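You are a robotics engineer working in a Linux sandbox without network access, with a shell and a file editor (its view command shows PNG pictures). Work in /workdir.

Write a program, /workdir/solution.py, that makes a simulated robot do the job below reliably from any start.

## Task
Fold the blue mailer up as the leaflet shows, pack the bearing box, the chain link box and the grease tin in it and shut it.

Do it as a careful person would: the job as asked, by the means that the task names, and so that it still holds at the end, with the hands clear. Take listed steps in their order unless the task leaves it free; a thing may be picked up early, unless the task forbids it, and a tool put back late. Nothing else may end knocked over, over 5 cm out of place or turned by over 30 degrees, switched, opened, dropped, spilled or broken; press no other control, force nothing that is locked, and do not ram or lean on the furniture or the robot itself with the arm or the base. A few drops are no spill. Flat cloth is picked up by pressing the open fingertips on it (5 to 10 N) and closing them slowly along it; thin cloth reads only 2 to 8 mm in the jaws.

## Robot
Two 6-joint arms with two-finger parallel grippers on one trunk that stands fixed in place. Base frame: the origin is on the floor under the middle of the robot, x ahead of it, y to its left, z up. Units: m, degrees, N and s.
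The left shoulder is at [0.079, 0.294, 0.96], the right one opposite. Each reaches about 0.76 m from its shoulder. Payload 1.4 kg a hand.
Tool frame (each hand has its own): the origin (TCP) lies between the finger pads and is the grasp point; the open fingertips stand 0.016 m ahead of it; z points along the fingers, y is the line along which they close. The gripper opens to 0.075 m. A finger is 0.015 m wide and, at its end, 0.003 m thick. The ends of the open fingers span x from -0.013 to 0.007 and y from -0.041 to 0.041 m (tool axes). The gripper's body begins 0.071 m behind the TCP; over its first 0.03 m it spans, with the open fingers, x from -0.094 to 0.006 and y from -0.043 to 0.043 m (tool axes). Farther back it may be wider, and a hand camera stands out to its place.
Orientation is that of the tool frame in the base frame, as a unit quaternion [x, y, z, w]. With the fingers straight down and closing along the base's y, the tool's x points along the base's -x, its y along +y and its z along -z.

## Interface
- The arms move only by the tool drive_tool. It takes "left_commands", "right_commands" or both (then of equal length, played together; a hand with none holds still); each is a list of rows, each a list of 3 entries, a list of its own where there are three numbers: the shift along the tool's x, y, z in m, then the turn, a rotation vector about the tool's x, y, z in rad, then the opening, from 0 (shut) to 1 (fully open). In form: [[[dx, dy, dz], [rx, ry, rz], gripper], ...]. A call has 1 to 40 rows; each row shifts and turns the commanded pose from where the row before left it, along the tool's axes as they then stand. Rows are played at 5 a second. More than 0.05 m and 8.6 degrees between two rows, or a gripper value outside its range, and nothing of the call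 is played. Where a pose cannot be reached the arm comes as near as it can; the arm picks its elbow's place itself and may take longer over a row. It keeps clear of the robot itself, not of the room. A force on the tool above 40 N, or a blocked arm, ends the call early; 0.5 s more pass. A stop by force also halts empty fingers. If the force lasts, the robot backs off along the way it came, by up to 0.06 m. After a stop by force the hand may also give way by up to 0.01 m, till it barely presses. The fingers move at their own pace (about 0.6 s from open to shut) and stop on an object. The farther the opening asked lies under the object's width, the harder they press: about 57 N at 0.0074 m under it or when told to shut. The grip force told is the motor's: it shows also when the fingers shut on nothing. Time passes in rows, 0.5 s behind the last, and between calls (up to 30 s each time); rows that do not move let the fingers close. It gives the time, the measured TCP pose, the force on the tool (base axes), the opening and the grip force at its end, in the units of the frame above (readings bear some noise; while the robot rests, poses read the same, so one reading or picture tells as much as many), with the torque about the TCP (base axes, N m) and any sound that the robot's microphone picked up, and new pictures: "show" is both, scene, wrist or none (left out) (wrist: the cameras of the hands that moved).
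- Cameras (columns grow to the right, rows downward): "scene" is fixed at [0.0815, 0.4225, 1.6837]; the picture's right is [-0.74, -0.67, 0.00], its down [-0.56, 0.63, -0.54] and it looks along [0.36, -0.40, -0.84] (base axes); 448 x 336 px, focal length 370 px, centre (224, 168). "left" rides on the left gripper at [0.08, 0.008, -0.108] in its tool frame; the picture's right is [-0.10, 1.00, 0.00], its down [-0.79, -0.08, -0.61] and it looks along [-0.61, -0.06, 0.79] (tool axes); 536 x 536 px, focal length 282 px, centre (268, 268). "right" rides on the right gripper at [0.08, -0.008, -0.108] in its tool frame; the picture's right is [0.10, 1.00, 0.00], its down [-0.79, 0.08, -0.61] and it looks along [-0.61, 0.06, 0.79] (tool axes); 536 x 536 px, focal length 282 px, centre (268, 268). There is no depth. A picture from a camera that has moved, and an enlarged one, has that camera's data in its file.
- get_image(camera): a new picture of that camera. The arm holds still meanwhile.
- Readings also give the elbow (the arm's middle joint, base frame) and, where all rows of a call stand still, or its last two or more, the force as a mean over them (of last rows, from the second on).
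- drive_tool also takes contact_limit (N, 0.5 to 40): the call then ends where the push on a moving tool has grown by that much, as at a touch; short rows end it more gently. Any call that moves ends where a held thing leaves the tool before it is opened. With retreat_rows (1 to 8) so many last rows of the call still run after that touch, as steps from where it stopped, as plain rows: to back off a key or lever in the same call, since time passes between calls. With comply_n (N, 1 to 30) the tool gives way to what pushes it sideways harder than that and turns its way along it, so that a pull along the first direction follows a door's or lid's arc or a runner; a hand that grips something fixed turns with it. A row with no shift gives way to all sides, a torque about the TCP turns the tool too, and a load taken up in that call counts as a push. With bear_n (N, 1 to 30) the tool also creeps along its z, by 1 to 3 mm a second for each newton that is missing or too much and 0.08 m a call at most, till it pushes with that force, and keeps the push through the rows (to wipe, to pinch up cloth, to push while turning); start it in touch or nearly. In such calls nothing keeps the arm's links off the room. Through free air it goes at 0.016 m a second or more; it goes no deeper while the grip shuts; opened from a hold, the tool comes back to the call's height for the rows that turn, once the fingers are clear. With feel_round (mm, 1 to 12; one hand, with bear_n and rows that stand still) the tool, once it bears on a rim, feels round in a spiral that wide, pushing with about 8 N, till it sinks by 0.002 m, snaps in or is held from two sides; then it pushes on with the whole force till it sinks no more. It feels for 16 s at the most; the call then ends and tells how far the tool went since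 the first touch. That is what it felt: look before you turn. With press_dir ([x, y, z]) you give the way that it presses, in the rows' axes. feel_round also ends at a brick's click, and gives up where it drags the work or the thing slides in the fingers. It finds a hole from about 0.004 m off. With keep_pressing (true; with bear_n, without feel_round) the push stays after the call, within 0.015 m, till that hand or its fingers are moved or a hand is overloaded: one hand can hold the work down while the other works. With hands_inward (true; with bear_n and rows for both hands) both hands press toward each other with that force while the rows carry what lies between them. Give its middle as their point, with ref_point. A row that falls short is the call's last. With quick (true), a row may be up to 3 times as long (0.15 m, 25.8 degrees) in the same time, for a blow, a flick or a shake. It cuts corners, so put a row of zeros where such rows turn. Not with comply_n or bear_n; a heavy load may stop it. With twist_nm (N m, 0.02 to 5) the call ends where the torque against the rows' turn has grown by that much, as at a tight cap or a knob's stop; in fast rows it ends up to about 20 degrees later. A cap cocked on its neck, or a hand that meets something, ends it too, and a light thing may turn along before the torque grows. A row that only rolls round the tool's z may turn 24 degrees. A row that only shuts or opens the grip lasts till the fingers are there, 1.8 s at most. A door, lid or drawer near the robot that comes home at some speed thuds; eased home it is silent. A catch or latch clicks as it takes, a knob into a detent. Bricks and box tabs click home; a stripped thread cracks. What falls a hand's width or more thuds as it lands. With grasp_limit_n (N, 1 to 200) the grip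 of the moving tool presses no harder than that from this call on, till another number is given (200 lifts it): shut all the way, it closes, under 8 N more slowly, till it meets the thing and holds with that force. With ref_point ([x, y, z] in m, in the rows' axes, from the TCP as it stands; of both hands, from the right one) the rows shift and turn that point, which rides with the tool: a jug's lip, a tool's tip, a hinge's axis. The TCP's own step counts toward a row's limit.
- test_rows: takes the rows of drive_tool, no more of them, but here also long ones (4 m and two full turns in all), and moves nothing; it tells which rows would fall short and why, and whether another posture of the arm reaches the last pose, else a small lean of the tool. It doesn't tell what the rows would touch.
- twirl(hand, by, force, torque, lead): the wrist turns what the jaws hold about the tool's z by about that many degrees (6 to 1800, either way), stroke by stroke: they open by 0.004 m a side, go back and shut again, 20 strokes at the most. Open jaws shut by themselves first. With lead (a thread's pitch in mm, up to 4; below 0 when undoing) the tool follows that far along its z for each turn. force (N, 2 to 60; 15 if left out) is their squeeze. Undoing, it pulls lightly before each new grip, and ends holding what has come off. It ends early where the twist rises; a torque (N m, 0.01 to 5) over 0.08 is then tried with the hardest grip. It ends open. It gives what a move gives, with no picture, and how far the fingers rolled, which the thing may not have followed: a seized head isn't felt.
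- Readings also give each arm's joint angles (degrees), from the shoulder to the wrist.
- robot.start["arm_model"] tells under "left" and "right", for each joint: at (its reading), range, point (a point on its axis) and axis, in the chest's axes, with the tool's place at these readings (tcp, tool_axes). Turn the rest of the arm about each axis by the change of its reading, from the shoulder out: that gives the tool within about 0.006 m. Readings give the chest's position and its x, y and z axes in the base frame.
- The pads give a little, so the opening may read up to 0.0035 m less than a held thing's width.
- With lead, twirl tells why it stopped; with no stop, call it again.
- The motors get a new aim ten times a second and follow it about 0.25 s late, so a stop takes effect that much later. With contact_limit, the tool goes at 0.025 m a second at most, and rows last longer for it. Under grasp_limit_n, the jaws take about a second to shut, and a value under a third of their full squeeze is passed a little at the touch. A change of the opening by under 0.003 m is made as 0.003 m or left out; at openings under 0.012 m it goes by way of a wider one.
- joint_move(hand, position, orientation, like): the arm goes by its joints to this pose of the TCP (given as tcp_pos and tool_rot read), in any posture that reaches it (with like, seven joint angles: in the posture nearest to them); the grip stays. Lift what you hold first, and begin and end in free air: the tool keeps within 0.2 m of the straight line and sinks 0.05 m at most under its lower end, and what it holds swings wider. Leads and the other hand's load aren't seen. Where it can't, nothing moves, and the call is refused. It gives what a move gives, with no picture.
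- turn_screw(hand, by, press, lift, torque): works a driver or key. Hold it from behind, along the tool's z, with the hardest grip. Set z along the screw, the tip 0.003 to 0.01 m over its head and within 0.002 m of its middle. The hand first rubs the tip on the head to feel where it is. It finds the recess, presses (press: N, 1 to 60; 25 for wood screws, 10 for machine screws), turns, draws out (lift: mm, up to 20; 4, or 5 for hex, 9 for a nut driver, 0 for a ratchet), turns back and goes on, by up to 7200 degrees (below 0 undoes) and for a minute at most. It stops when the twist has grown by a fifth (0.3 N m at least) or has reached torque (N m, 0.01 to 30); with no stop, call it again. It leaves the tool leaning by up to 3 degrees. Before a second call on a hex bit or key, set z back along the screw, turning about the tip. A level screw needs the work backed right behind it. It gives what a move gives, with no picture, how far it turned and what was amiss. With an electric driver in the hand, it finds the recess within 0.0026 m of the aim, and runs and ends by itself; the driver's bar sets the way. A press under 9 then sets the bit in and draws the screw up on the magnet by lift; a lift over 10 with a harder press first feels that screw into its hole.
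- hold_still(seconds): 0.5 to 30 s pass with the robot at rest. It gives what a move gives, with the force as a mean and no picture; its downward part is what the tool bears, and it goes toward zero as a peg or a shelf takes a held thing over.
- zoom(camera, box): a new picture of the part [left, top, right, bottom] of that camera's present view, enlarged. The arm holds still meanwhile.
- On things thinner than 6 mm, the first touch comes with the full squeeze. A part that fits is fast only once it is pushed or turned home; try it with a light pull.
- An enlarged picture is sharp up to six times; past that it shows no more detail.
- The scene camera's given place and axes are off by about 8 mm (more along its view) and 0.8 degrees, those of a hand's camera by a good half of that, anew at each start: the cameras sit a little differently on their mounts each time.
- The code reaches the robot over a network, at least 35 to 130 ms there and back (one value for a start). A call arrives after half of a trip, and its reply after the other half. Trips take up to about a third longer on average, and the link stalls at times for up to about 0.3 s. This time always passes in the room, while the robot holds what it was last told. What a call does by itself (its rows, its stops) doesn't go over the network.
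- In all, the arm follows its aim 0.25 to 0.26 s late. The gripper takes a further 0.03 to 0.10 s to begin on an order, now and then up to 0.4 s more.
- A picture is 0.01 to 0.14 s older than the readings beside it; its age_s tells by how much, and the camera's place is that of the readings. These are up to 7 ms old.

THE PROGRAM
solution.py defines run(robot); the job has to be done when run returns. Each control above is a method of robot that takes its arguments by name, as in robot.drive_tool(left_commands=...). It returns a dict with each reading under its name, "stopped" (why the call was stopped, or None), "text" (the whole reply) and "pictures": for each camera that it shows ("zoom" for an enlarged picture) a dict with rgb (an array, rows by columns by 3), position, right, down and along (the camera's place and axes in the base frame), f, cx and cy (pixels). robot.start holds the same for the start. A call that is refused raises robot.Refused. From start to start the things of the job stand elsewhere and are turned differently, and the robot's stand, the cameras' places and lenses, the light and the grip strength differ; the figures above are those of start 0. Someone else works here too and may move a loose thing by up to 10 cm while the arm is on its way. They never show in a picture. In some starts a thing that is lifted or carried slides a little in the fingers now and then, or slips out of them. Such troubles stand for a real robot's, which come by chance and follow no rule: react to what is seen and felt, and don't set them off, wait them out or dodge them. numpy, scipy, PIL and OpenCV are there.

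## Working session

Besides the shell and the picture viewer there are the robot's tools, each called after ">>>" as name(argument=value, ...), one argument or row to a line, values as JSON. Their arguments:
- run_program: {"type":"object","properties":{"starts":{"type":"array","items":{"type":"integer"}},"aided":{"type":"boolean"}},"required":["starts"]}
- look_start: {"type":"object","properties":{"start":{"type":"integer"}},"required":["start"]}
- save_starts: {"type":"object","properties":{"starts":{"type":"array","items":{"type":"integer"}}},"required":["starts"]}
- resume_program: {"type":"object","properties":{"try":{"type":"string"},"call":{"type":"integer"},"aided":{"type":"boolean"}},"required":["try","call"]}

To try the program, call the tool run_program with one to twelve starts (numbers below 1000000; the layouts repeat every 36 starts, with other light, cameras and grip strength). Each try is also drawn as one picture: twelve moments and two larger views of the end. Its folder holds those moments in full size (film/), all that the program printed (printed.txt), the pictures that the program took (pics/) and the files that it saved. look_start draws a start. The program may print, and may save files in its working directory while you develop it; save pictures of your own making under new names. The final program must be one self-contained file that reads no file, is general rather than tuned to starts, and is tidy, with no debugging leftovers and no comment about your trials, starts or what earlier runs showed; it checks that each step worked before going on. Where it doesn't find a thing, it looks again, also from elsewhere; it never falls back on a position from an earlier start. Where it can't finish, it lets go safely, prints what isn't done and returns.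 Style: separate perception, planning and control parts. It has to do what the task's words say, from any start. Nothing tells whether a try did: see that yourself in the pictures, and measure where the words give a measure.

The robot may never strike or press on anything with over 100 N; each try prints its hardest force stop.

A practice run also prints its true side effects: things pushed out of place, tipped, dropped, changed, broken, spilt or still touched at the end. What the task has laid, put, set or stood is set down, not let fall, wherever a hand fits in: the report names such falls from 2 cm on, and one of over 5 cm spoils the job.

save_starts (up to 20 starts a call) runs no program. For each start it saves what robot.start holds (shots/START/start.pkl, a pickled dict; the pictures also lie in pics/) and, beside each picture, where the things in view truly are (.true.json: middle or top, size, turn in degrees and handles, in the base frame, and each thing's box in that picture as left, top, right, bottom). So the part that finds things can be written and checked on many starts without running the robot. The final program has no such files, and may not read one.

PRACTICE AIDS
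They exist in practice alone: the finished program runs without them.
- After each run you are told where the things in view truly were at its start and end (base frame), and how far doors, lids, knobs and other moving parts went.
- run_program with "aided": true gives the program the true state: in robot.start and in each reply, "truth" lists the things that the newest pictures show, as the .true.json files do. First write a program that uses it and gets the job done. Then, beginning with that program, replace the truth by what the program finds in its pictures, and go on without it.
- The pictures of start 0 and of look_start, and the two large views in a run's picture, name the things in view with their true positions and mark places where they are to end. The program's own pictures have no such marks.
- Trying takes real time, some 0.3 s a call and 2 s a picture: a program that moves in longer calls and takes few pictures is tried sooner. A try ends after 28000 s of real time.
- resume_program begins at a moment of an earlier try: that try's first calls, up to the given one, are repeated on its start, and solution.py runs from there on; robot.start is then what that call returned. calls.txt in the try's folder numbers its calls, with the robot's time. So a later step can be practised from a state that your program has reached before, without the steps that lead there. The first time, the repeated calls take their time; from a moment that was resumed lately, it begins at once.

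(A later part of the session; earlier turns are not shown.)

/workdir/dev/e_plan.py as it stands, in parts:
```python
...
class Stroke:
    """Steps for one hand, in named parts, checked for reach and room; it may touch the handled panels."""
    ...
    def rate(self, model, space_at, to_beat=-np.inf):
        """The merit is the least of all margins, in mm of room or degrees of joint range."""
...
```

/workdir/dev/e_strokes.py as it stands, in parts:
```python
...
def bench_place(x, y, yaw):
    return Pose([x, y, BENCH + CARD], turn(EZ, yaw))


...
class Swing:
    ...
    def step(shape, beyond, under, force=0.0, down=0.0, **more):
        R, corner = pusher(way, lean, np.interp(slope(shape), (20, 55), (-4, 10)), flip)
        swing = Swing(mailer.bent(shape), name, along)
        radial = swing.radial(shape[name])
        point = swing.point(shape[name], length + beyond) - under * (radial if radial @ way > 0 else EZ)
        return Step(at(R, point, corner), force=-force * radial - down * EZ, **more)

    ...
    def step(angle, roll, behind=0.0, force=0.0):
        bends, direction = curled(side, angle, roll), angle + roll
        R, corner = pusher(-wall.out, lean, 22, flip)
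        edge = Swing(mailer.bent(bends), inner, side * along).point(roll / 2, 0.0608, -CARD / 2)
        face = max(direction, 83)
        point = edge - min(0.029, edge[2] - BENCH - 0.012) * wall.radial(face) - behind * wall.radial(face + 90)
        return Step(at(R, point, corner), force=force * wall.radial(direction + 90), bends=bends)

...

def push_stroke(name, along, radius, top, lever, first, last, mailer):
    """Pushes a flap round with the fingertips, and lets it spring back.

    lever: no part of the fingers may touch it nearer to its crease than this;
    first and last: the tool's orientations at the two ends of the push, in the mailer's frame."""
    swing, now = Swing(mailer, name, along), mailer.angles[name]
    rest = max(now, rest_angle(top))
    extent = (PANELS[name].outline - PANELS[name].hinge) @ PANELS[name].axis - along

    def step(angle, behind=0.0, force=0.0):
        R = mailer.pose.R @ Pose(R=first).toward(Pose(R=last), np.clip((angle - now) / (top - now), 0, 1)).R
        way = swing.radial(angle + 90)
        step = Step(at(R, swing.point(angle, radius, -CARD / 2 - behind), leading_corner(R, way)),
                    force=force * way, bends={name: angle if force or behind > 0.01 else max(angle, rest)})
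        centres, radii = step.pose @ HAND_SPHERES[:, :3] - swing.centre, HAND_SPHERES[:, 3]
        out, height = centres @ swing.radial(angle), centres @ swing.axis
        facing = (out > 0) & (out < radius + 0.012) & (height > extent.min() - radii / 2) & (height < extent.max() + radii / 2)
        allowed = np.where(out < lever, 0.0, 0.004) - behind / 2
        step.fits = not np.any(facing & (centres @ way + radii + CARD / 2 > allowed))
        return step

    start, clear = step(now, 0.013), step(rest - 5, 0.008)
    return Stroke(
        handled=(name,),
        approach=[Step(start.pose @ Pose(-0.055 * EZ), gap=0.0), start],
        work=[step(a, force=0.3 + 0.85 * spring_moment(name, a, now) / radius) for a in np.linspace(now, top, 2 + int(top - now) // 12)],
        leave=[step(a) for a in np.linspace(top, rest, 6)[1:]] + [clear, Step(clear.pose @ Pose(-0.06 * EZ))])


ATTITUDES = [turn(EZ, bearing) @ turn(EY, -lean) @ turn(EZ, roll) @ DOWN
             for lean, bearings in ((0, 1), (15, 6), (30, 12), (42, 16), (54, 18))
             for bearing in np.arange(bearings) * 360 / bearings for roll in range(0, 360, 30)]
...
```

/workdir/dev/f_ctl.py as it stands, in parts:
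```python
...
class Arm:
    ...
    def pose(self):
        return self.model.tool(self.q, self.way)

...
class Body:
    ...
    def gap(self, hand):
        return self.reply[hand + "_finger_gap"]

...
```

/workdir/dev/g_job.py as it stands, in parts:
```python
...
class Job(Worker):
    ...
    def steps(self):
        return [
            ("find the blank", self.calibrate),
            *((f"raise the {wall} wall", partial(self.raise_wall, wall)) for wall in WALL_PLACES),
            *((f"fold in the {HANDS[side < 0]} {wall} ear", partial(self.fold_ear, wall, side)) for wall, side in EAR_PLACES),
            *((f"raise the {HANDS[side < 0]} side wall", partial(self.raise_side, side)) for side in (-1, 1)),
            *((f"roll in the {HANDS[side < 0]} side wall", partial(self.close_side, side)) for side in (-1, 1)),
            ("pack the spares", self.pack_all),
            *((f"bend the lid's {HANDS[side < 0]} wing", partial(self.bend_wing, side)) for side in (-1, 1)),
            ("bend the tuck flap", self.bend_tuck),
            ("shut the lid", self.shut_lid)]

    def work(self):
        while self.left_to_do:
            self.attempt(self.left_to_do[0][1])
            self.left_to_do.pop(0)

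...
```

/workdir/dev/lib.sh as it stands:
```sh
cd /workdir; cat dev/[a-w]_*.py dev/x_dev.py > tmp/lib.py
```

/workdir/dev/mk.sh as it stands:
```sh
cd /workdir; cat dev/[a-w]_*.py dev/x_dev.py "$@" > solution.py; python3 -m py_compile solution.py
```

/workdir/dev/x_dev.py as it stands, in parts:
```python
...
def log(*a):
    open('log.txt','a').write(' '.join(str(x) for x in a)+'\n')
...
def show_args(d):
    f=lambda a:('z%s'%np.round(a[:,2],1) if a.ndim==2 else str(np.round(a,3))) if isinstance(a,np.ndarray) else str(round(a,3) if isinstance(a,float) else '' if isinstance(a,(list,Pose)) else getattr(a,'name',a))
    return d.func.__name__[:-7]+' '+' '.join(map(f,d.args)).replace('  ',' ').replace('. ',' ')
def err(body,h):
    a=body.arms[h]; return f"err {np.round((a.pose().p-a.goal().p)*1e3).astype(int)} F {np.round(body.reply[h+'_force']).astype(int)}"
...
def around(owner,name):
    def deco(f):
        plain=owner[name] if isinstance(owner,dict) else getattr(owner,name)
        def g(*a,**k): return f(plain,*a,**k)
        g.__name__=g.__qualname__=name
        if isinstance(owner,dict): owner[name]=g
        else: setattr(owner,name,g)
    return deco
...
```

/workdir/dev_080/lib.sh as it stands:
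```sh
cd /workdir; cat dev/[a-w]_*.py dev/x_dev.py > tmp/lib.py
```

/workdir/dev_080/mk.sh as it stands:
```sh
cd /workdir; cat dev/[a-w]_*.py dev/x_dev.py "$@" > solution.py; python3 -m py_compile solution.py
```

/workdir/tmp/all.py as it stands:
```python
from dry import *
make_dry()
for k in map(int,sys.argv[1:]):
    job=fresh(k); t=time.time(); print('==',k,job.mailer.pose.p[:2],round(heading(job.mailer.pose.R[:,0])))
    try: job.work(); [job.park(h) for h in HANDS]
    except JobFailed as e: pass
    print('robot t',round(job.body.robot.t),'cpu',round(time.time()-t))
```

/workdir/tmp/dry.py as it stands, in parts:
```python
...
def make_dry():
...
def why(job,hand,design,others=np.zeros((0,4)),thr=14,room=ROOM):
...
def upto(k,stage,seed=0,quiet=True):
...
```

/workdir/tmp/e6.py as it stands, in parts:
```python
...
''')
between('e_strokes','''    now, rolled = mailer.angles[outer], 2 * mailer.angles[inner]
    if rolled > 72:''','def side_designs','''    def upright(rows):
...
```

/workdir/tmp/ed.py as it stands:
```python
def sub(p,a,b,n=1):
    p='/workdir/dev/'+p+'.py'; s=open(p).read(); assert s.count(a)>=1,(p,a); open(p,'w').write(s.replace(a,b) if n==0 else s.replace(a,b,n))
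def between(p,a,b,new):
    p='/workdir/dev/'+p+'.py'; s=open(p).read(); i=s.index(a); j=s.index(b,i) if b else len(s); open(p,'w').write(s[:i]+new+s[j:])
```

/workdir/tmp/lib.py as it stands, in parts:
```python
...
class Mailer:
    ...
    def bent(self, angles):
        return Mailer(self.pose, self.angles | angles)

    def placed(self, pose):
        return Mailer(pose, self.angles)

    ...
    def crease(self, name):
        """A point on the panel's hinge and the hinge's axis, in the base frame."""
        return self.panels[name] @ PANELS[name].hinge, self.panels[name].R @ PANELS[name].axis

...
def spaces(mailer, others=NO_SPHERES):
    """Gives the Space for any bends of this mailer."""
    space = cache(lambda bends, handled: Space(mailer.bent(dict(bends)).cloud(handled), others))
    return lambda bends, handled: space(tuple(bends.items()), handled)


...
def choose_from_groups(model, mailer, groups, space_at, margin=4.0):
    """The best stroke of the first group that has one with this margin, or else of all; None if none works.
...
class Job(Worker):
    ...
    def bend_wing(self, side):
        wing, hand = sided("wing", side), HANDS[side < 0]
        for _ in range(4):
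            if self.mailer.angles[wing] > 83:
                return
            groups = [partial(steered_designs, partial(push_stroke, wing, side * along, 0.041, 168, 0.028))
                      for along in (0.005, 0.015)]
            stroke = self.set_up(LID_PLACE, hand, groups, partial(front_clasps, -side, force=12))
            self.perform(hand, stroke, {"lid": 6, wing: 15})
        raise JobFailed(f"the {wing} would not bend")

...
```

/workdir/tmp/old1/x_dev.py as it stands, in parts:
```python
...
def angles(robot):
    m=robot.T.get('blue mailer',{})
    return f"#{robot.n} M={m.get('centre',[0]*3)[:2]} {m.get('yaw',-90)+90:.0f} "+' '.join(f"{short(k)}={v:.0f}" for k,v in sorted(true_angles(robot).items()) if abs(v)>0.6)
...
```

```bash
cd /workdir; cat dev/e_tpack.py dev/e_ulid.py
```

```text
PACK_PLACES = [bench_place(*place) for place in ((0.37, 0.12, 0), (0.37, 0.15, 0), (0.345, 0.15, 0), (0.39, 0.13, 15),
                                                 (0.33, 0.17, -10), (0.35, 0.17, 20), (0.35, 0.185, 0))]
LOOKOUTS = [(0.41, -0.22), (0.36, -0.1), (0.4, -0.34), (0.5, -0.2), (0.3, -0.25), (0.3, 0.05)]


def overhead_posture(model, hand, target, space):
    """A posture from which the hand's camera looks steeply down at the target, or None."""
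    for slant, lean, swing, height in product((20, 30), (0, 15), (0, -30, 30, -60, 60), (0.29, 0.25)):
        R = leaning(hand, target, lean, swing)
        sight = turn(EZ, heading(target - SHOULDERS[hand]) + swing) @ turn(EY, -slant) @ -EZ
        q = find_posture(model, at(R, target - height * sight, model.mount.p))
        if q is not None and joint_margin(model, q) > 5:
            if space.clearance(arm_spheres(model, q, FULL_GAP)) > 0.025:
                return q
    return None


def pack_stroke(spare, pose, quarter, lean, cant, yaw, mailer):
    """Takes a spare by two of its sides, and sets it down in its slot in the mailer.

    quarter: how the hand is turned on the spare; yaw: how it is turned in the mailer."""
    grip = at(turn(EZ, quarter) @ turn(EX, -cant) @ turn(EY, -lean) @ DOWN, [0, 0, 0.0135], np.array([-0.002, 0, 0.008]))
    width = spare.width(quarter)
    taken, laid = pose @ grip, mailer.pose @ Pose(spare.slot, turn(EZ, yaw - quarter)) @ grip
    wide, loose = min(width + 0.022, FULL_GAP), width + 0.007
    stroke = Stroke(
        approach=[Step(taken.shifted(0.07 * EZ), gap=wide), Step(taken.shifted(0.028 * EZ))],
        grasp=[Step(taken, speed=0.025)] + [Step(taken, gap=width - 0.01)] * 14,
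        lift=[Step(taken.shifted(0.01 * EZ), speed=0.02), Step(taken.shifted(0.1 * EZ))],
        carry=[Step(laid.shifted(0.1 * EZ))],
        lower=[Step(laid.shifted(0.07 * EZ)), Step(laid.shifted(0.035 * EZ)), Step(laid.shifted(0.01 * EZ))],
        lay=[Step(laid, speed=0.012), Step(laid, force=-1.5 * EZ)],
        leave=[Step(laid, gap=loose)] * 6 + [Step(laid.shifted(0.03 * EZ)), Step(laid.shifted(0.09 * EZ))])
    stroke.grips, stroke.width, stroke.load = dict.fromkeys(stroke.parts, 10), width, grip.inverse() @ spare.cloud[::5]
    return stroke


def pack_designs(spare, pose):
    """The middle spare is set down first, so only there have the fingers room on both its sides."""
    quarters = (0, 180, 90, 270) if spare.faces else range(0, 360, 30)
    ways = [(quarter, 4, 83) for quarter in quarters] if spare.slot[1] else [(0, 0, 0), (180, 0, 0)]
    leans = {-1: (17, 22, 12), 0: (31, 27, 23), 1: (24, 20, 28)}[np.sign(spare.slot[1])]
    return [partial(pack_stroke, spare, pose, quarter, lean, cant, yaw) for lean in leans for quarter, cant, yaw in ways]


LID_PLACE, TUCK_PLACE = bench_place(0.398, 0.11, 0), bench_place(0.385, 0.12, -21)
TUCK_CREASE = PANELS["tuck"].hinge[0]


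def through(points, pace):
    """Pairs of angles along straight lines through these points."""
    return [np.array(a) + k * np.subtract(b, a) for a, b in zip(points, points[1:])
            for k in np.linspace(0, 1, 2 + int(np.abs(np.subtract(b, a)).max() / pace))[1:]]


def tuck_bend_stroke(along, slant, flip, top, back, mailer):
    """Pinches the tuck flap from above and turns it over, while the lid leans back by so much."""
    now, lid = mailer.angles["tuck"], mailer.angles["lid"]
    grip = at(tool_axes(turn(EZ, -slant) @ -EX, flip * EY), [TUCK_CREASE + 0.024, along, -CARD / 2])

    def held(angle, **more):
        bends = {"tuck": angle, "lid": lid - back * np.clip((angle - 60) / (top - 60), 0, 1)}
        return Step(mailer.bent(bends).panels["tuck"] @ grip, bends=bends, **more)

    start, last = held(now), held(rest_angle(top))
    out = Pose(-(0.016 + 0.033 / np.cos(np.radians(slant))) * EZ)
    return Stroke(
        handled=("tuck",),
        approach=[Step(start.pose @ out @ Pose(-0.01 * EZ), gap=0.03), Step(start.pose @ out)],
        grasp=[start] + [Step(start.pose, gap=0.0)] * 6,
        work=[held(angle) for angle in np.linspace(now, top, 12)[1:]] + [held(top)],
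        back=[held(angle) for angle in np.linspace(top, last.bends["tuck"], 6)[1:]],
        release=[Step(last.pose, gap=0.03)] * 3,
        leave=[Step(last.pose @ out, bends=last.bends)])


def tuck_bend_designs():
    return [partial(tuck_bend_stroke, along, slant, flip, top, back)
            for top, back in ((120, 22), (112, 28)) for slant in (36, 44, 28)
            for along in (0.0, -0.02, 0.02) for flip in (-1, 1)]


def astride_lid(mailer, opening, angle, lean, tilt, flip):
    """The bends for this opening and angle of the tuck flap, and for jaws astride the crease
    between the two: their orientation, their lower corner, and the way from the near finger to the far one."""
    R, corner = pusher(mailer.pose.R[:, 0], lean, tilt, flip)
    bends = {"lid": 180 - mailer.angles["back"] - opening, "tuck": angle}
    return bends, R, corner * [1, 0, 1], R[:, 1] * np.sign(corner[1])


def tuck_in_stroke(along, lean, flip, mailer):
    """The near fingertip, on the tuck flap, lowers the lid and pushes the flap in over the
    front wall; the far one, on the lid, then sends it down behind that wall."""
    def step(opening, angle, radius, tilt, down=0.0, behind=0.0, **more):
        bends, R, corner, across = astride_lid(mailer, opening, angle, lean, tilt, flip)
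        shape = mailer.bent(bends)
        lid, point = shape.panels["lid"], shape.panels["tuck"] @ [TUCK_CREASE + radius, along, -CARD - behind]
        depth = (point - lid @ [TUCK_CREASE, along, -CARD]) @ lid.R[:, 2]
        gap = np.clip(depth / max(-across @ lid.R[:, 2], 0.1), 0.02, 0.068)
        levers = [np.cross(axis, point - hinge) for hinge, axis in map(shape.crease, bends)]
        force = np.linalg.pinv(levers) @ [spring_moment(name, bends[name], mailer.angles[name]) for name in bends]
        return Step(at(R, point + across * gap / 2, corner), gap=gap, bends=bends,
                    force=force * (behind == 0) - down * EZ, **more)

    now, opening = mailer.angles["tuck"], mailer.opening()
    bent, start = max(now + 14, 76), step(opening, now, 0.038, 0, behind=0.012)
    lowered, over, inside = (42, bent, 0.038, 0, 0), (37, 119, 0.03, 26, 0), (17, 110, 0.022, 28, 3)
    return Stroke(
        handled=("lid", "tuck"),
        approach=[Step(start.pose.shifted(0.015 * EZ), gap=start.gap), start],
        work=[step(opening, now, 0.038, 0)]
        + [step(*angles, 0.038, 0) for angles in through([(opening, now), (max(opening - 8, 42), bent), (42, bent)], 8)]
        + [step(*state, speed=0.02) for state in through([lowered, (39, 100, 0.034, 14, 0), over], 6)],
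        insert=[step(*state, speed=0.02) for state in through([over, inside], 5)])


def shut_stroke(along, lean, flip, mailer):
    """The far fingertip presses the lid home, while the near one goes down outside the front wall."""
    def step(opening, tilt, force, behind=0.0, **more):
        bends, R, corner, across = astride_lid(mailer, opening, 90 + opening / 2, lean, tilt, flip)
        lid = mailer.bent(bends).panels["lid"]
        return Step(at(R, lid @ [0.202, along, -CARD - behind] - across * 0.028, corner),
                    gap=0.056, bends=bends, force=force * lid.R[:, 2], **more)

    opening = np.clip(mailer.opening(), 0, 20)
    return Stroke(
        handled=("lid", "tuck"),
        approach=[step(opening, 20, 0, 0.04), step(opening, 20, 0, 0.01)],
        work=[step(opening, 20, 3, speed=0.02)] + [step(opening * k, 14, 4, speed=0.02) for k in (0.65, 0.3, 0)]
        + [step(0, 14, force) for force in (7, 10, 13, 14, 14)],
        leave=[step(0, 14, force, behind) for force, behind in ((7, 0), (0, 0), (0, 0.01), (0, 0.1))])


def lid_designs(stroke):
    return [partial(stroke, along, lean, flip) for along in (-0.01, -0.03, 0.01) for lean in (40, 32, 46) for flip in (-1, 1)]


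def steady_stroke(side, along, lean, tilt, flip, mailer, force, push):
    """The shut fingertips press on the top of a side wall, outside the lid's way."""
    wall = Swing(mailer, sided("outer", side), side * along)
    R, corner = pusher(-wall.out, lean, tilt, flip)
    top = at(R, wall.point(90, 0.0635, 0.0025), corner * [1, 0, 1])
    return Stroke(
        handled=side_panels(side),
        approach=[Step(top @ Pose(-0.04 * EZ), gap=0.0), Step(top.shifted(0.008 * EZ))],
        press=[Step(top, speed=0.015)] + [Step(top, force=-force * k * EZ) for k in (0.25, 0.5, 0.75, 1)],
        brace=[Step(top, force=bracing(push, -force))])


def steady_holds(push):
    return [[partial(steady_stroke, 1, along, lean, tilt, flip, force=16, push=push)
             for along in (0.0, 0.015, -0.015) for tilt in (26, 32) for lean in (0, 12, 24) for flip in (-1, 1)]]
```

```bash
cd /workdir; python3 - <<'E'
import sys; sys.path.insert(0,'tmp')
from ed import *
sub('g_job','partial(self.raise_side, side)) for side in (-1, 1))','partial(self.raise_side, side)) for side in (1, -1))')
E
cat > dev/z1.py <<'E'
@around(Worker,'play')
def _(plain,job,hand,stroke,*parts):
    kind=stroke.design.func.__name__
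    if kind not in ('roll_stroke','seat_stroke','brace_stroke','tuck_in_stroke','shut_stroke','pack_stroke'): return plain(job,hand,stroke,*parts)
    for name in parts or stroke.parts:
        plain(job,hand,stroke,name)
        if name not in ('approach','relax','ease'): log('     >',name,err(job.body,hand),'gap %.1f'%(job.body.gap(hand)*1e3))
E
sh dev/lib.sh; cd tmp; rm -rf st; (timeout 550 python3 all.py 8 > a1.txt 2>&1 &) ; timeout 550 python3 all.py 11 > a2.txt 2>&1; tail -n 12 a1.txt a2.txt | cut -c1-150
```

```text
==> a1.txt <==

==> a2.txt <==
plan L NONE  
plan L NONE  
plan L NONE  
plan L NONE  
plan L NONE  
plan L NONE  
plan L NONE  
plan L NONE  
plan L NONE  
plan L NONE  
FAIL the left hand has no room to work ['<module>', 'work', 'attempt', 'fold_ear', 'set_up']
robot t 254 cpu 100
```

```bash
cd /workdir/tmp; cat dry.py; head -40 a2.txt | cut -c1-150 | uniq -c; sleep 20; tail -n 3 a1.txt
```

```text
from h import *
def _call(body,control,**k):
    body.robot.n+=1
    if control=='drive_tool': body.robot.t+=.2*len(k.get('left_commands') or k['right_commands'])+.6
    for a in body.arms.values():
        a.q=a.aim.copy()
        c=lib.body_clearance(a.chain,a.command,a.gap)
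        if c<-.002: lib.log('BODY',a.hand,round(c,3))
    return dict(stopped=None,text='')
def make_dry():
    Body._call=_call; Body.settle=lambda *a,**k:None; Arm.learn_lag=lambda *a:None; Arm.pose=Arm.goal
    def observe(job,*a,**k):
        job.rivals=[]; A=job.mailer.angles; r=job.chance.uniform
        late=A['ear_back_right']>58; b={n:r(64,68)+3*(n=='back') if late else r(73,75.5) for n in ('front','back') if A[n]>(72 if late else 85) and not job.arms['left'].force[1] and not job.locked and A['outer_right']<80}
        b|={n:r(38,44) for n in ('outer_left','outer_right') if A[n]==46}|{n:r(16,20) for n in ('inner_left','inner_right') if 23<A[n]<30}
        job.mailer=job.mailer.bent(b)
    Worker.observe=observe; Worker.glance=lambda *a,**k:None; Body.look=lambda b,h:h; lib.save=lambda *a:None
    for n in ('drag','slide'):
        @around(Worker,n)
        def _(plain,job,strokes,goal): plain(job,strokes,goal); r=job.chance.uniform(-1,1,3); job.mailer=job.mailer.placed(Pose(job.mailer.pose.p+[.004*r[0],.004*r[1],0],turn(EZ,1.5*r[2])@job.mailer.pose.R))
    Job.holds=lambda job,s:True; Job.TRIES=1
    lib.find_spare=lambda v,s:lib.JOB[0].true[s]
    @around(Job,'roll_side')
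    def _(plain,job,side): plain(job,side); job.body.clicks=2
    @around(Job,'lay_in')
    def _(plain,job,stroke):
        r=plain(job,stroke); s=stroke.design.args[0]; job.true[s]=job.mailer.pose@Pose(s.slot,turn(EZ,stroke.design.args[-1])); return r
REAL=np.r_[np.radians([.15,.2,.4,2.2,1.4,1.8,.15,.15,.1]),.005,.003,.003,np.zeros(18)]
def fresh(k,seed=0,jitter=0,scale=.8):
    st,T=start_of(k); job=Job(Fake(st)); rng=np.random.default_rng(1000*k+seed)
    for a in job.arms.values(): a.model.errors=ArmModel.PRIOR+REAL*np.clip(rng.normal(size=30),-2,2); a.aim=a.q=a.command=PARKED.copy()
    m=T['blue mailer']; d=rng.uniform(-1,1,2)*jitter
    job.mailer=Mailer(bench_place(m['centre'][0]+d[0],m['centre'][1]+d[1],m['yaw']+90))
    job.true={s:Pose([*T[s.name]['centre'][:2],SPARE_LEVEL],turn(EZ,T[s.name]['yaw'])) for s in SPARES if s.name in T}
    job.left_to_do.pop(0); return job
def why(job,hand,design,others=np.zeros((0,4)),thr=14,room=ROOM):
    model=job.arms[hand].model; s=design(job.mailer); q=None; gap=0; bends={}; out=[]
    for part,steps in s.parts.items():
      for k,st in enumerate(steps):
        if not st.fits: out.append(f'{part}{k}:unfit')
        q2=find_posture(model,st.pose,q)
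        if q2 is None:
            qq,miss=model.solve(st.pose,q if q is not None else np.r_[0,.6,1.5,1,1.5,0]); out.append(f'{part}{k}:IK{np.degrees(qq).round().astype(int).tolist()}'); q=qq; continue
        q=q2; gap=gap if st.gap is None else st.gap; bends=st.bends or bends
        S=arm_spheres(model,q,gap); B=job.mailer.bent(bends); n=len(HAND_SPHERES)
        best=min(((cKDTree(B.panels[nm]@p.cloud).query(S[FINGER_END:,:3])[0]-.0015-S[FINGER_END:,3]).min(),nm,int((cKDTree(B.panels[nm]@p.cloud).query(S[FINGER_END:,:3])[0]-S[FINGER_END:,3]).argmin())+FINGER_END) for nm,p in PANELS.items() if nm not in s.handled)
        nm=lambda i:str((HAND_SPHERES[i,:3]*1e3).round().astype(int).tolist()).replace(' ','') if i<n else f'link{i-n}'
        rc=room.clearance(S); rc[:FINGER_END]=3*rc[:FINGER_END]+.012
        lim=np.degrees(np.minimum(q-model.chain.limits[:,0],model.chain.limits[:,1]-q)); lim[2]=(np.degrees(q[2])-22)/1.5
        oc=sphere_distances(S,others)-Space.ARM_MARGIN
        c=[(best[0]*1e3+6,best[1]+nm(best[2])),(rc.min()*1e3+6,'room'+nm(rc.argmin())),(lim.min(),f'j{lim.argmin()}'),(body_clearance(model.chain,q+model.chain.lead(q,st.force),gap)*1e3,'body'),(oc.min()*1e3+6,'arm'+nm(oc.argmin()))]
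        out+=[f'{part}{k}:{w}={v:.0f}' for v,w in c if v<thr]
    seen=set(); out=[o for o in out if not (o.split(':')[1] in seen or seen.add(o.split(':')[1]))]
    print(show_args(design),'|',' '.join(out))
def upto(k,stage,seed=0,quiet=True):
    import os
    f=f'/workdir/tmp/st/{k}_{seed}_{stage}.pkl'
    if os.path.exists(f):
        job=pickle.load(open(f,'rb')); job.body.robot=Counted(Fake({})); job.left_to_do=job.steps()[stage:]; lib.JOB[:]=[job]
        for d in ('spares','tray','true'): setattr(job,d,{[s for s in SPARES if s.name==x.name][0]:v for x,v in getattr(job,d).items()})
        return job
    job=fresh(k,seed); lib.log=(lambda *a:None) if quiet else print; lib.STOP_AT[0]=stage
    try: job.work()
    except SystemExit: pass
    lib.log=print; lib.STOP_AT[0]=99
    r,l=job.body.robot,job.left_to_do; job.body.robot=job.left_to_do=None; os.makedirs('/workdir/tmp/st',exist_ok=True); pickle.dump(job,open(f,'wb')); job.body.robot,job.left_to_do=r,l
    return job
      1 == 11 [0.444 0.207] -14
      1 STAGE s01 raise the back wall #0 t0
      1 plan L lift ear_back_left -0.005 0.052 6 0 -1 m17 
      1 plan R press right [ 0.016 -0.185 0  ] (28, 0, 0) m29 
      1 drag [0.375 0.25 ] 14 press right [ 0.02 -0.125 0  ] (28, 0, 0) m23 press left [0.02 0.125 0  ] (0, 0, 0) m23
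      1 plan L lift ear_back_left -0.005 0.052 6 0 -1 m17 
      1 plan R press right [ 0.016 -0.185 0  ] (28, 0, 0) m29 
      2 plan L NONE carry_stroke 
      1 plan L carry back 0 -1 ((0, 50), (20, 80), (55, 80)) m16 
      1 plan L NONE carry_stroke 
      1 plan L carry back 36 -1 ((30, 60), (60, 65), (95, 60)) m12 
      1 plan L carry back 46 1 ((52, 26), (75, 25), (90, 8), (110, -12), (130, -25), (165, -33)) m12 
      1 plan R press right [ 0  -0.19 0 ] (40, 25, 0) m12 
      1 STAGE s02 raise the front wall #44 t141
      1 plan L lift ear_front_left 0.005 0.052 6 0 -1 m17 
      1 plan R press right [-0.016 -0.185 0  ] (15, 0, 0) m23 
      1 drag [0.435 0.248] -5 press right [ 0  -0.185 0  ] (15, 0, 0) m18 press left [0  0.185 0  ] (15, -25, 90) m16
      1 plan L lift ear_front_left 0.005 0.052 6 0 -1 m17 
      1 plan R press right [-0.016 -0.185 0  ] (15, 0, 0) m21 
      1 plan L carry front 45 1 ((0, 35), (60, 28), (85, 0), (105, -18), (120, -25)) m7 
      1 plan L tip_over front -0.03 0.063 168 8 1 m22 
      1 plan R press right [ 0  -0.19 0 ] (40, 25, 0) m12 
      1 STAGE s03 fold in the left back ear #77 t254
     16 plan L NONE  
plan L NONE  
FAIL the left hand has no room to work ['<module>', 'work', 'attempt', 'fold_ear', 'set_up']
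robot t 252 cpu 101
```

```bash
cd /workdir/tmp; cat > q1.py <<'E'
from dry import *
make_dry()
job=upto(11,3); print({k:round(v) for k,v in job.mailer.angles.items() if v}, job.mailer.pose.p)
base=job.mailer
for f,b in ((74,74),(74,77),(74,80),(70,77)):
  for pl in ((0.368,0.248,4),(0.368,0.232,4)):
    m=base.bent({'front':f,'back':b}).placed(bench_place(*pl)); ear='ear_back_left'
    down=-np.sign(m.crease(ear)[1][2])
    groups=[partial(steered_designs, partial(push_stroke, ear, down*lower, 0.044, 140, 0.03)) for lower in (0.012,0.0,-0.005)]
    lib.log=lambda *a:None
    s=choose_from_groups(job.arms['left'].model,m,groups,spaces(m)); print(f,b,pl,s and (show_args(s.design),round(s.merit)))
E
timeout 560 python3 q1.py; grep -A8 "STAGE s03" ../runs/080_start{6,9}/log.txt | cut -c1-150 | grep -v see#
```

```text
{'front': 75, 'back': 73, 'ear_back_left': -3, 'ear_front_left': 5} [0.4375 0.2513 0.743 ]
74 74 (0.368, 0.248, 4) None
74 74 (0.368, 0.232, 4) None
74 77 (0.368, 0.248, 4) ('push ear_back_left -0.012 0.044 140 0.03 z[-0 -0.5 -0.9] z[ 0.3 -0.6 -0.7]', 11)
74 77 (0.368, 0.232, 4) ('push ear_back_left -0.012 0.044 140 0.03 z[-0 -0.5 -0.9] z[ 0.3 -0.6 -0.7]', 14)
74 80 (0.368, 0.248, 4) ('push ear_back_left -0.012 0.044 140 0.03 z[-0 -0.5 -0.9] z[ 0.3 -0.6 -0.7]', 13)
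74 80 (0.368, 0.232, 4) ('push ear_back_left -0.012 0.044 140 0.03 z[-0 -0.5 -0.9] z[ 0.3 -0.6 -0.7]', 16)
70 77 (0.368, 0.248, 4) ('push ear_back_left -0.012 0.044 140 0.03 z[-0 -0.5 -0.9] z[ 0.3 -0.6 -0.7]', 11)
70 77 (0.368, 0.232, 4) ('push ear_back_left -0.012 0.044 140 0.03 z[-0 -0.5 -0.9] z[ 0.3 -0.6 -0.7]', 14)
../runs/080_start6/log.txt:STAGE s03 fold in the left back ear #175 t403
../runs/080_start6/log.txt-plan L push ear_back_left -0.012 0.044 140 0.03 z[-0 -0.5 -0.9] z[ 0.1 -0.8 -0.6] m12 
../runs/080_start6/log.txt-plan R press right [ 0  -0.19 0 ] (0, 25, 0) m15 
../runs/080_start6/log.txt-drag [0.365 0.235] 4 press right [ 0  -0.185 0  ] (15, 0, 0) m27 press left [0  0.185 0  ] (0, 0, 0) m28
../runs/080_start6/log.txt-      #183 M=[0.379, 0.236, 0.742] 1 t0
../runs/080_start6/log.txt-      #186 M=[0.37, 0.237, 0.742] 3 t0
--
../runs/080_start9/log.txt:STAGE s03 fold in the left back ear #175 t409
../runs/080_start9/log.txt-plan L push ear_back_left -0.012 0.044 140 0.03 z[-0 -0.5 -0.9] z[ 0.3 -0.6 -0.7] m16 
../runs/080_start9/log.txt-plan R press right [ 0  -0.19 0 ] (15, 0, 0) m23 
../runs/080_start9/log.txt-drag [0.365 0.235] 4 press right [ 0  -0.185 0  ] (15, 0, 0) m23 press left [0  0.185 0  ] (0, 0, 0) m29
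../runs/080_start9/log.txt-      #183 M=[0.369, 0.234, 0.742] 2 t0
../runs/080_start9/log.txt-      #186 M=[0.365, 0.234, 0.742] 3 t0
```

```bash
cd /workdir/tmp; cat > q1.py <<'E'
from dry import *
make_dry()
job=upto(11,3); base=job.mailer; lib.log=lambda *a:None
m=base.bent({'front':74,'back':77}).placed(bench_place(0.368,0.248,4)); ear='ear_back_left'
down=-np.sign(m.crease(ear)[1][2])
groups=[partial(steered_designs, partial(push_stroke, ear, down*lower, 0.044, 140, 0.03)) for lower in (0.012,0.0,-0.005)]
s=choose_from_groups(job.arms['left'].model,m,groups,spaces(m))
for b in (77,74,70):
    job.mailer=m.bent({'back':b}); why(job,'left',s.design)
for b in (74,70):
  for top in (140,130):
   for lower in (0.012,0,-0.005,-0.012):
    mm=m.bent({'back':b}); d=partial(push_stroke, ear, down*lower, 0.044, top, 0.03); n=[0,0]
    for R in ATTITUDES:
        stroke=d(R,R,mm); work=stroke.parts['work']
        for i,steps in enumerate(([work[0],*stroke.parts['approach']],work[-1:])):
            e=Stroke(stroke.handled,end=steps); e.rate(job.arms['left'].model,spaces(mm),3.0); n[i]+=e.merit>3
    print(b,top,lower,n)
E
timeout 560 python3 q1.py; sed -n '/^class Stroke/,/^def spaces_beside/p' ../dev/e_plan.py
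```

```text
push ear_back_left -0.012 0.044 140 0.03 z[-0 -0.5 -0.9] z[ 0.3 -0.6 -0.7] | approach0:j3=11
push ear_back_left -0.012 0.044 140 0.03 z[-0 -0.5 -0.9] z[ 0.3 -0.6 -0.7] | approach0:j3=11 work0:unfit
push ear_back_left -0.012 0.044 140 0.03 z[-0 -0.5 -0.9] z[ 0.3 -0.6 -0.7] | approach0:j3=11 work0:unfit
74 140 0.012 [0, np.int64(132)]
74 140 0 [0, np.int64(141)]
74 140 -0.005 [0, np.int64(149)]
74 140 -0.012 [np.int64(2), np.int64(154)]
74 130 0.012 [0, np.int64(125)]
74 130 0 [0, np.int64(140)]
74 130 -0.005 [0, np.int64(145)]
74 130 -0.012 [np.int64(2), np.int64(151)]
70 140 0.012 [0, np.int64(144)]
70 140 0 [0, np.int64(154)]
70 140 -0.005 [0, np.int64(161)]
70 140 -0.012 [0, np.int64(169)]
70 130 0.012 [0, np.int64(141)]
70 130 0 [0, np.int64(154)]
70 130 -0.005 [0, np.int64(160)]
70 130 -0.012 [0, np.int64(163)]
class Stroke:
    """Steps for one hand, in named parts, checked for reach and room; it may touch the handled panels."""

    def __init__(self, handled=(), **parts):
        self.handled, self.parts, self.grips, self.clasps, self.design = handled, parts, {}, False, None
        self.postures, self.spheres, self.merit = [], [], -np.inf

    def steps(self):
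        return [step for part in self.parts.values() for step in part]

    def rate(self, model, space_at, to_beat=-np.inf):
        """The merit is the least of all margins, in mm of room or degrees of joint range."""
        q, gap, bends, merit = None, 0.0, {}, np.inf
        for step in self.steps():
            q = find_posture(model, step.pose, q) if step.fits else None
            if q is None:
                return
            gap, bends = gap if step.gap is None else step.gap, step.bends or bends
            spheres = arm_spheres(model, q, gap)
            space = space_at(bends, self.handled)
            room = space.clearance(spheres, touching=True)
            self.postures.append(q)
            self.spheres.append(spheres)
            command = q + model.chain.lead(q, step.force)
            if step.force.any():
                self.spheres.append(arm_spheres(model, command, gap))
                room = min(room, space.arm_clearance(self.spheres[-1]))
            merit = min(merit, room / MM + 6, body_clearance(model.chain, command, gap) / MM,
                        joint_margin(model, q), (np.degrees(q[2]) - 22) / 1.5)
            if merit <= to_beat:
                return
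        self.merit = merit

    def push(self):
        """The strongest level force."""
        return max((step.force for step in self.steps()), key=lambda force: np.linalg.norm(force[:2]))

    def swept(self):
        """Spheres round all the room that the arm takes on its way."""
        spheres = np.vstack(self.spheres)
        return spheres[np.unique(np.round(spheres / 0.004), axis=0, return_index=True)[1]]


def spaces(mailer, others=NO_SPHERES):
    """Gives the Space for any bends of this mailer."""
    space = cache(lambda bends, handled: Space(mailer.bent(dict(bends)).cloud(handled), others))
    return lambda bends, handled: space(tuple(bends.items()), handled)


def spaces_beside(mailer, work):
```

```bash
cd /workdir; python3 - <<'E'
import sys; sys.path.insert(0,'tmp')
from ed import *
sub('e_strokes','''        allowed = np.where(out < lever, 0.0, 0.004) - behind / 2
''','''        early = 0.004 if behind else np.interp(angle, (now, now + 60), (0.01, 0.004))
        allowed = np.where(out < lever, 0.0, early) - behind / 2
''')
E
sh dev/lib.sh; cd tmp; cat > q1.py <<'E'
from dry import *
make_dry()
job=upto(11,3); base=job.mailer; lib.log=lambda *a:None
for ear,pl,h in (('ear_back_left',(0.368,0.248,4),'left'),('ear_back_right',(0.41, 0.243, -26),'right')):
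  for b,e in ((77,5),(74,-3),(70,5),(70,-9),(66,0)):
    m=base.bent({'front':70,'back':b,ear:e}).placed(bench_place(*pl))
    down=-np.sign(m.crease(ear)[1][2])
    groups=[partial(steered_designs, partial(push_stroke, ear, down*lower, 0.044, 140, 0.03)) for lower in (0.012,0.0,-0.005)]
    s=choose_from_groups(job.arms[h].model,m,groups,spaces(m)); print(b,e,s and (show_args(s.design),round(s.merit)))
E
timeout 560 python3 q1.py
```

```text
77 5 ('push ear_back_left -0.012 0.044 140 0.03 z[ 0.2 -0.4 -0.9] z[ 0.3 -0.6 -0.7]', 22)
74 -3 ('push ear_back_left -0.012 0.044 140 0.03 z[ 0.2 -0.4 -0.9] z[ 0.3 -0.6 -0.7]', 23)
70 5 ('push ear_back_left -0.012 0.044 140 0.03 z[ 0.2 -0.4 -0.9] z[-0 -0.5 -0.9]', 19)
70 -9 ('push ear_back_left -0.012 0.044 140 0.03 z[ 0.3 -0.6 -0.7] z[ 0.1 -0.8 -0.6]', 16)
66 0 ('push ear_back_left -0.012 0.044 140 0.03 z[ 0.3 -0.6 -0.7] z[ 0.1 -0.8 -0.6]', 15)
77 5 ('push ear_back_right 0.012 0.044 140 0.03 z[ 0.5 0.5 -0.7] z[ 0.6 0.5 -0.6]', 21)
74 -3 ('push ear_back_right 0.012 0.044 140 0.03 z[ 0.4 0.7 -0.6] z[ 0.4 0.7 -0.6]', 15)
70 5 ('push ear_back_right 0.012 0.044 140 0.03 z[ 0.4 0.7 -0.6] z[ 0.4 0.7 -0.6]', 15)
70 -9 ('push ear_back_right 0.012 0.044 140 0.03 z[ 0  0.5 -0.9] z[ 0.5 0.5 -0.7]', 19)
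66 0 ('push ear_back_right 0.012 0.044 140 0.03 z[ 0.3 0.6 -0.7] z[ 0.4 0.7 -0.6]', 16)
```

```bash
cd /workdir; python3 - <<'E'
import sys; sys.path.insert(0,'tmp')
from ed import *
sub('e_strokes','''        early = 0.004 if behind else np.interp(angle, (now, now + 60), (0.01, 0.004))
        allowed = np.where(out < lever, 0.0, early) - behind / 2
''','''        ahead = 0.004 if behind else np.interp(angle, (now, now + 60), (early, 0.004))
        allowed = np.where(out < lever, 0.0, ahead) - behind / 2
''')
sub('e_strokes','def push_stroke(name, along, radius, top, lever, first, last, mailer):','def push_stroke(name, along, radius, top, lever, early, first, last, mailer):')
sub('e_strokes','''    lever: no part of the fingers may touch it nearer to its crease than this;
''','''    lever: no part of the fingers may touch it nearer to its crease than this;
    early: how much sooner than their tips the fingers may meet it farther out;
''')
sub('e_strokes','start, clear = step(now, 0.013), step(rest - 5, 0.008)','start, clear = step(now, 0.009 + early), step(rest - 5, 0.008)')
sub('g_job','''0.044, 140, 0.03))
                      for lower in (0.012, 0.0, -0.005)]''','''0.044, 140, 0.03, early))
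                      for lower, early in ((0.012, 0.004), (0.012, 0.007), (0.012, 0.01), (0.0, 0.01))]''')
sub('g_llid','''0.041, 168, 0.028))
                      for along in (0.005, 0.015)]''','''0.041, 168, 0.028, early))
                      for early in (0.004, 0.008) for along in (0.005, 0.015)]''')
E
sed -n '/^def choose_stroke/,$p' dev/e_plan.py; sh dev/lib.sh; cd tmp; rm -rf st; (timeout 560 python3 all.py 8 > a1.txt 2>&1 &) ; timeout 560 python3 all.py 11 > a2.txt 2>&1; sleep 5; sed -n '/STAGE s03/,$p' a2.txt | cut -c1-130 | uniq -c; tail -n 3 a1.txt
```

```text
def choose_stroke(model, mailer, designs, space_at, enough=12.0):
    """Of these ways to do a thing, the first with enough margin, or else the one with the most; None if none works."""
    best = None
    for design in designs:
        stroke = drawn_up(design, mailer)
        stroke.rate(model, space_at, best.merit if best else 0.0)
        if stroke.merit > (best.merit if best else 0.0):
            best = stroke
            if best.merit >= enough:
                break
    return best


def choose_from_groups(model, mailer, groups, space_at, margin=4.0):
    """The best stroke of the first group that has one with this margin, or else of all; None if none works.

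    A group is a list of designs, or a function that makes one."""
    strokes = []
    for group in groups:
        stroke = choose_stroke(model, mailer, group(model, mailer, space_at) if callable(group) else group, space_at)
        if stroke and stroke.merit > margin:
            return stroke
        strokes += [stroke] if stroke else []
    return max(strokes, key=lambda stroke: stroke.merit, default=None)


      1 STAGE s03 fold in the left back ear #77 t254
      1 plan L NONE  
      1 plan L push ear_back_left -0.012 0.044 140 0.03 0.007 z[-0 -0.5 -0.9] z[-0 -0.7 -0.7] m14 
      1 plan R press right [ 0  -0.19 0 ] (15, 0, 0) m29 
      1 drag [0.368 0.248] 4 press right [ 0  -0.185 0  ] (15, 0, 0) m17 press left [0  0.185 0  ] (0, 0, 0) m27
      1 plan L NONE  
      1 plan L push ear_back_left -0.012 0.044 140 0.03 0.007 z[-0 -0.5 -0.9] z[-0 -0.7 -0.7] m14 
      1 plan R press right [ 0  -0.19 0 ] (15, 0, 0) m28 
      1 STAGE s04 fold in the left front ear #92 t306
      1 plan L push ear_front_left 0.012 0.044 140 0.03 0.004 z[ 0.2 -0.4 -0.9] z[ 0.3 -0.6 -0.7] m23 
      1 STAGE s05 fold in the right front ear #97 t324
      1 plan R push ear_front_right -0.012 0.044 140 0.03 0.004 z[ 0.3 0.6 -0.7] z[ 0.3 0.6 -0.7] m14 
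      1 plan L press left [0.016 0.19 0  ] (0, 0, 0) m28 
      1 STAGE s06 fold in the right back ear #105 t354
      1 plan R push ear_back_right 0.012 0.044 140 0.03 0.004 z[ 0  0.7 -0.7] z[ 0.4 0.7 -0.6] m16 
      1 plan L press left [0  0.19 0 ] (0, 0, 0) m19 
      1 drag [0.41  0.243] -26 press right [ 0.038 -0.185 0  ] (15, 0, -45) m21 press left [0  0.185 0  ] (15, -80, 90) m20
      1 plan R push ear_back_right 0.012 0.044 140 0.03 0.004 z[ 0.1 0.8 -0.6] z[ 0.4 0.7 -0.6] m14 
      1 plan L press left [0  0.19 0 ] (0, 0, 0) m19 
      1 STAGE s07 raise the left side wall #120 t403
      1 plan L lift inner_left 0.0 0.061 3 0 -1 m17 
      1 plan R press right [ 0  -0.025 0  ] (40, 0, 0) m21 
      1 drag [0.374 0.236] -3 press right [ 0  -0.185 0  ] (0, 25, 0) m14 press left [0  0.185 0  ] (0, 0, 0) m20
      1 plan L lift inner_left 0.0 0.061 3 0 -1 m17 
      1 plan R press right [ 0  -0.025 0  ] (40, 0, 0) m21 
      1 plan L raise_side 1 -0.01 26 -1 m36 
      1 STAGE s08 raise the right side wall #141 t475
      1 plan R lift inner_right 0.0 0.061 3 10 -1 m11 
      1 plan L press left [0  0.025 0  ] (15, 0, 0) m27 
      1 plan R raise_side -1 -0.01 26 -1 m10 
      1 plan L press left [0  0.025 0  ] (40, -50, 0) m18 
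      1 STAGE s09 roll in the right side wall #159 t542
      1 plan R roll -1 -0.01 32 -1 m14 
      1 plan L press left [0  0.055 0  ] (50, -50, 0) m5 
      1 plan L press left [0  0.04 0 ] (28, -50, 45) m12 6s
      2 plan L NONE brace_stroke 
      1 plan L brace 1 0.041 24 1 m14 
      1 STAGE s10 roll in the left side wall #178 t601
      1 plan L roll 1 -0.018 20 -1 m9 
      1 plan R clasp outer_right 0.01 26 -1 m8 
      1 STAGE s11 pack the spares #190 t642
      1 slide [0.37 0.12] -0 clasp outer_right 0.01 34 -1 m18
      1 plan R pack chain link box 180 31 0 0 m23 
      1 plan R NONE pack_stroke 
      1 plan R pack bearing box 180 24 4 83 m8 
      1 plan R NONE pack_stroke 
      1 plan R pack grease tin 150 22 4 83 m4 
      1 STAGE s12 bend the lid's right wing #224 t770
      1 plan R push wing_right -0.005 0.041 168 0.028 0.004 z[ 0.1 0.8 -0.6] z[ 0.5 0.5 -0.7] m19 
      1 plan L clasp front 0.05 -35 1 m17 
      1 STAGE s13 bend the lid's left wing #231 t799
      1 plan L push wing_left 0.005 0.041 168 0.028 0.004 z[-0 -0.5 -0.9] z[ 0.2 -0.4 -0.9] m13 
      1 plan R clasp front -0.05 35 -1 m19 
      1 STAGE s14 bend the tuck flap #240 t837
      1 plan R tuck_bend 0.0 36 -1 112 28 m22 
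      1 plan L steady 1 0.0 0 26 -1 m14 
      1 slide [0.385 0.12 ] -21 clasp front -0.035 15 -1 m30
      1 plan R tuck_bend 0.0 36 -1 112 28 m20 
      1 plan L steady 1 0.0 0 26 -1 m14 
      1 STAGE s15 shut the lid #253 t879
      1 plan R tuck_in -0.01 40 -1 m26 
      1 robot t 920 cpu 75
STAGE s15 shut the lid #253 t872
plan R tuck_in -0.01 40 -1 m25 
robot t 913 cpu 72
```

```bash
cd /workdir; sh dev/mk.sh dev/z1.py; rm -rf dev_085; cp -r dev dev_085
```

```text
(no output)
```

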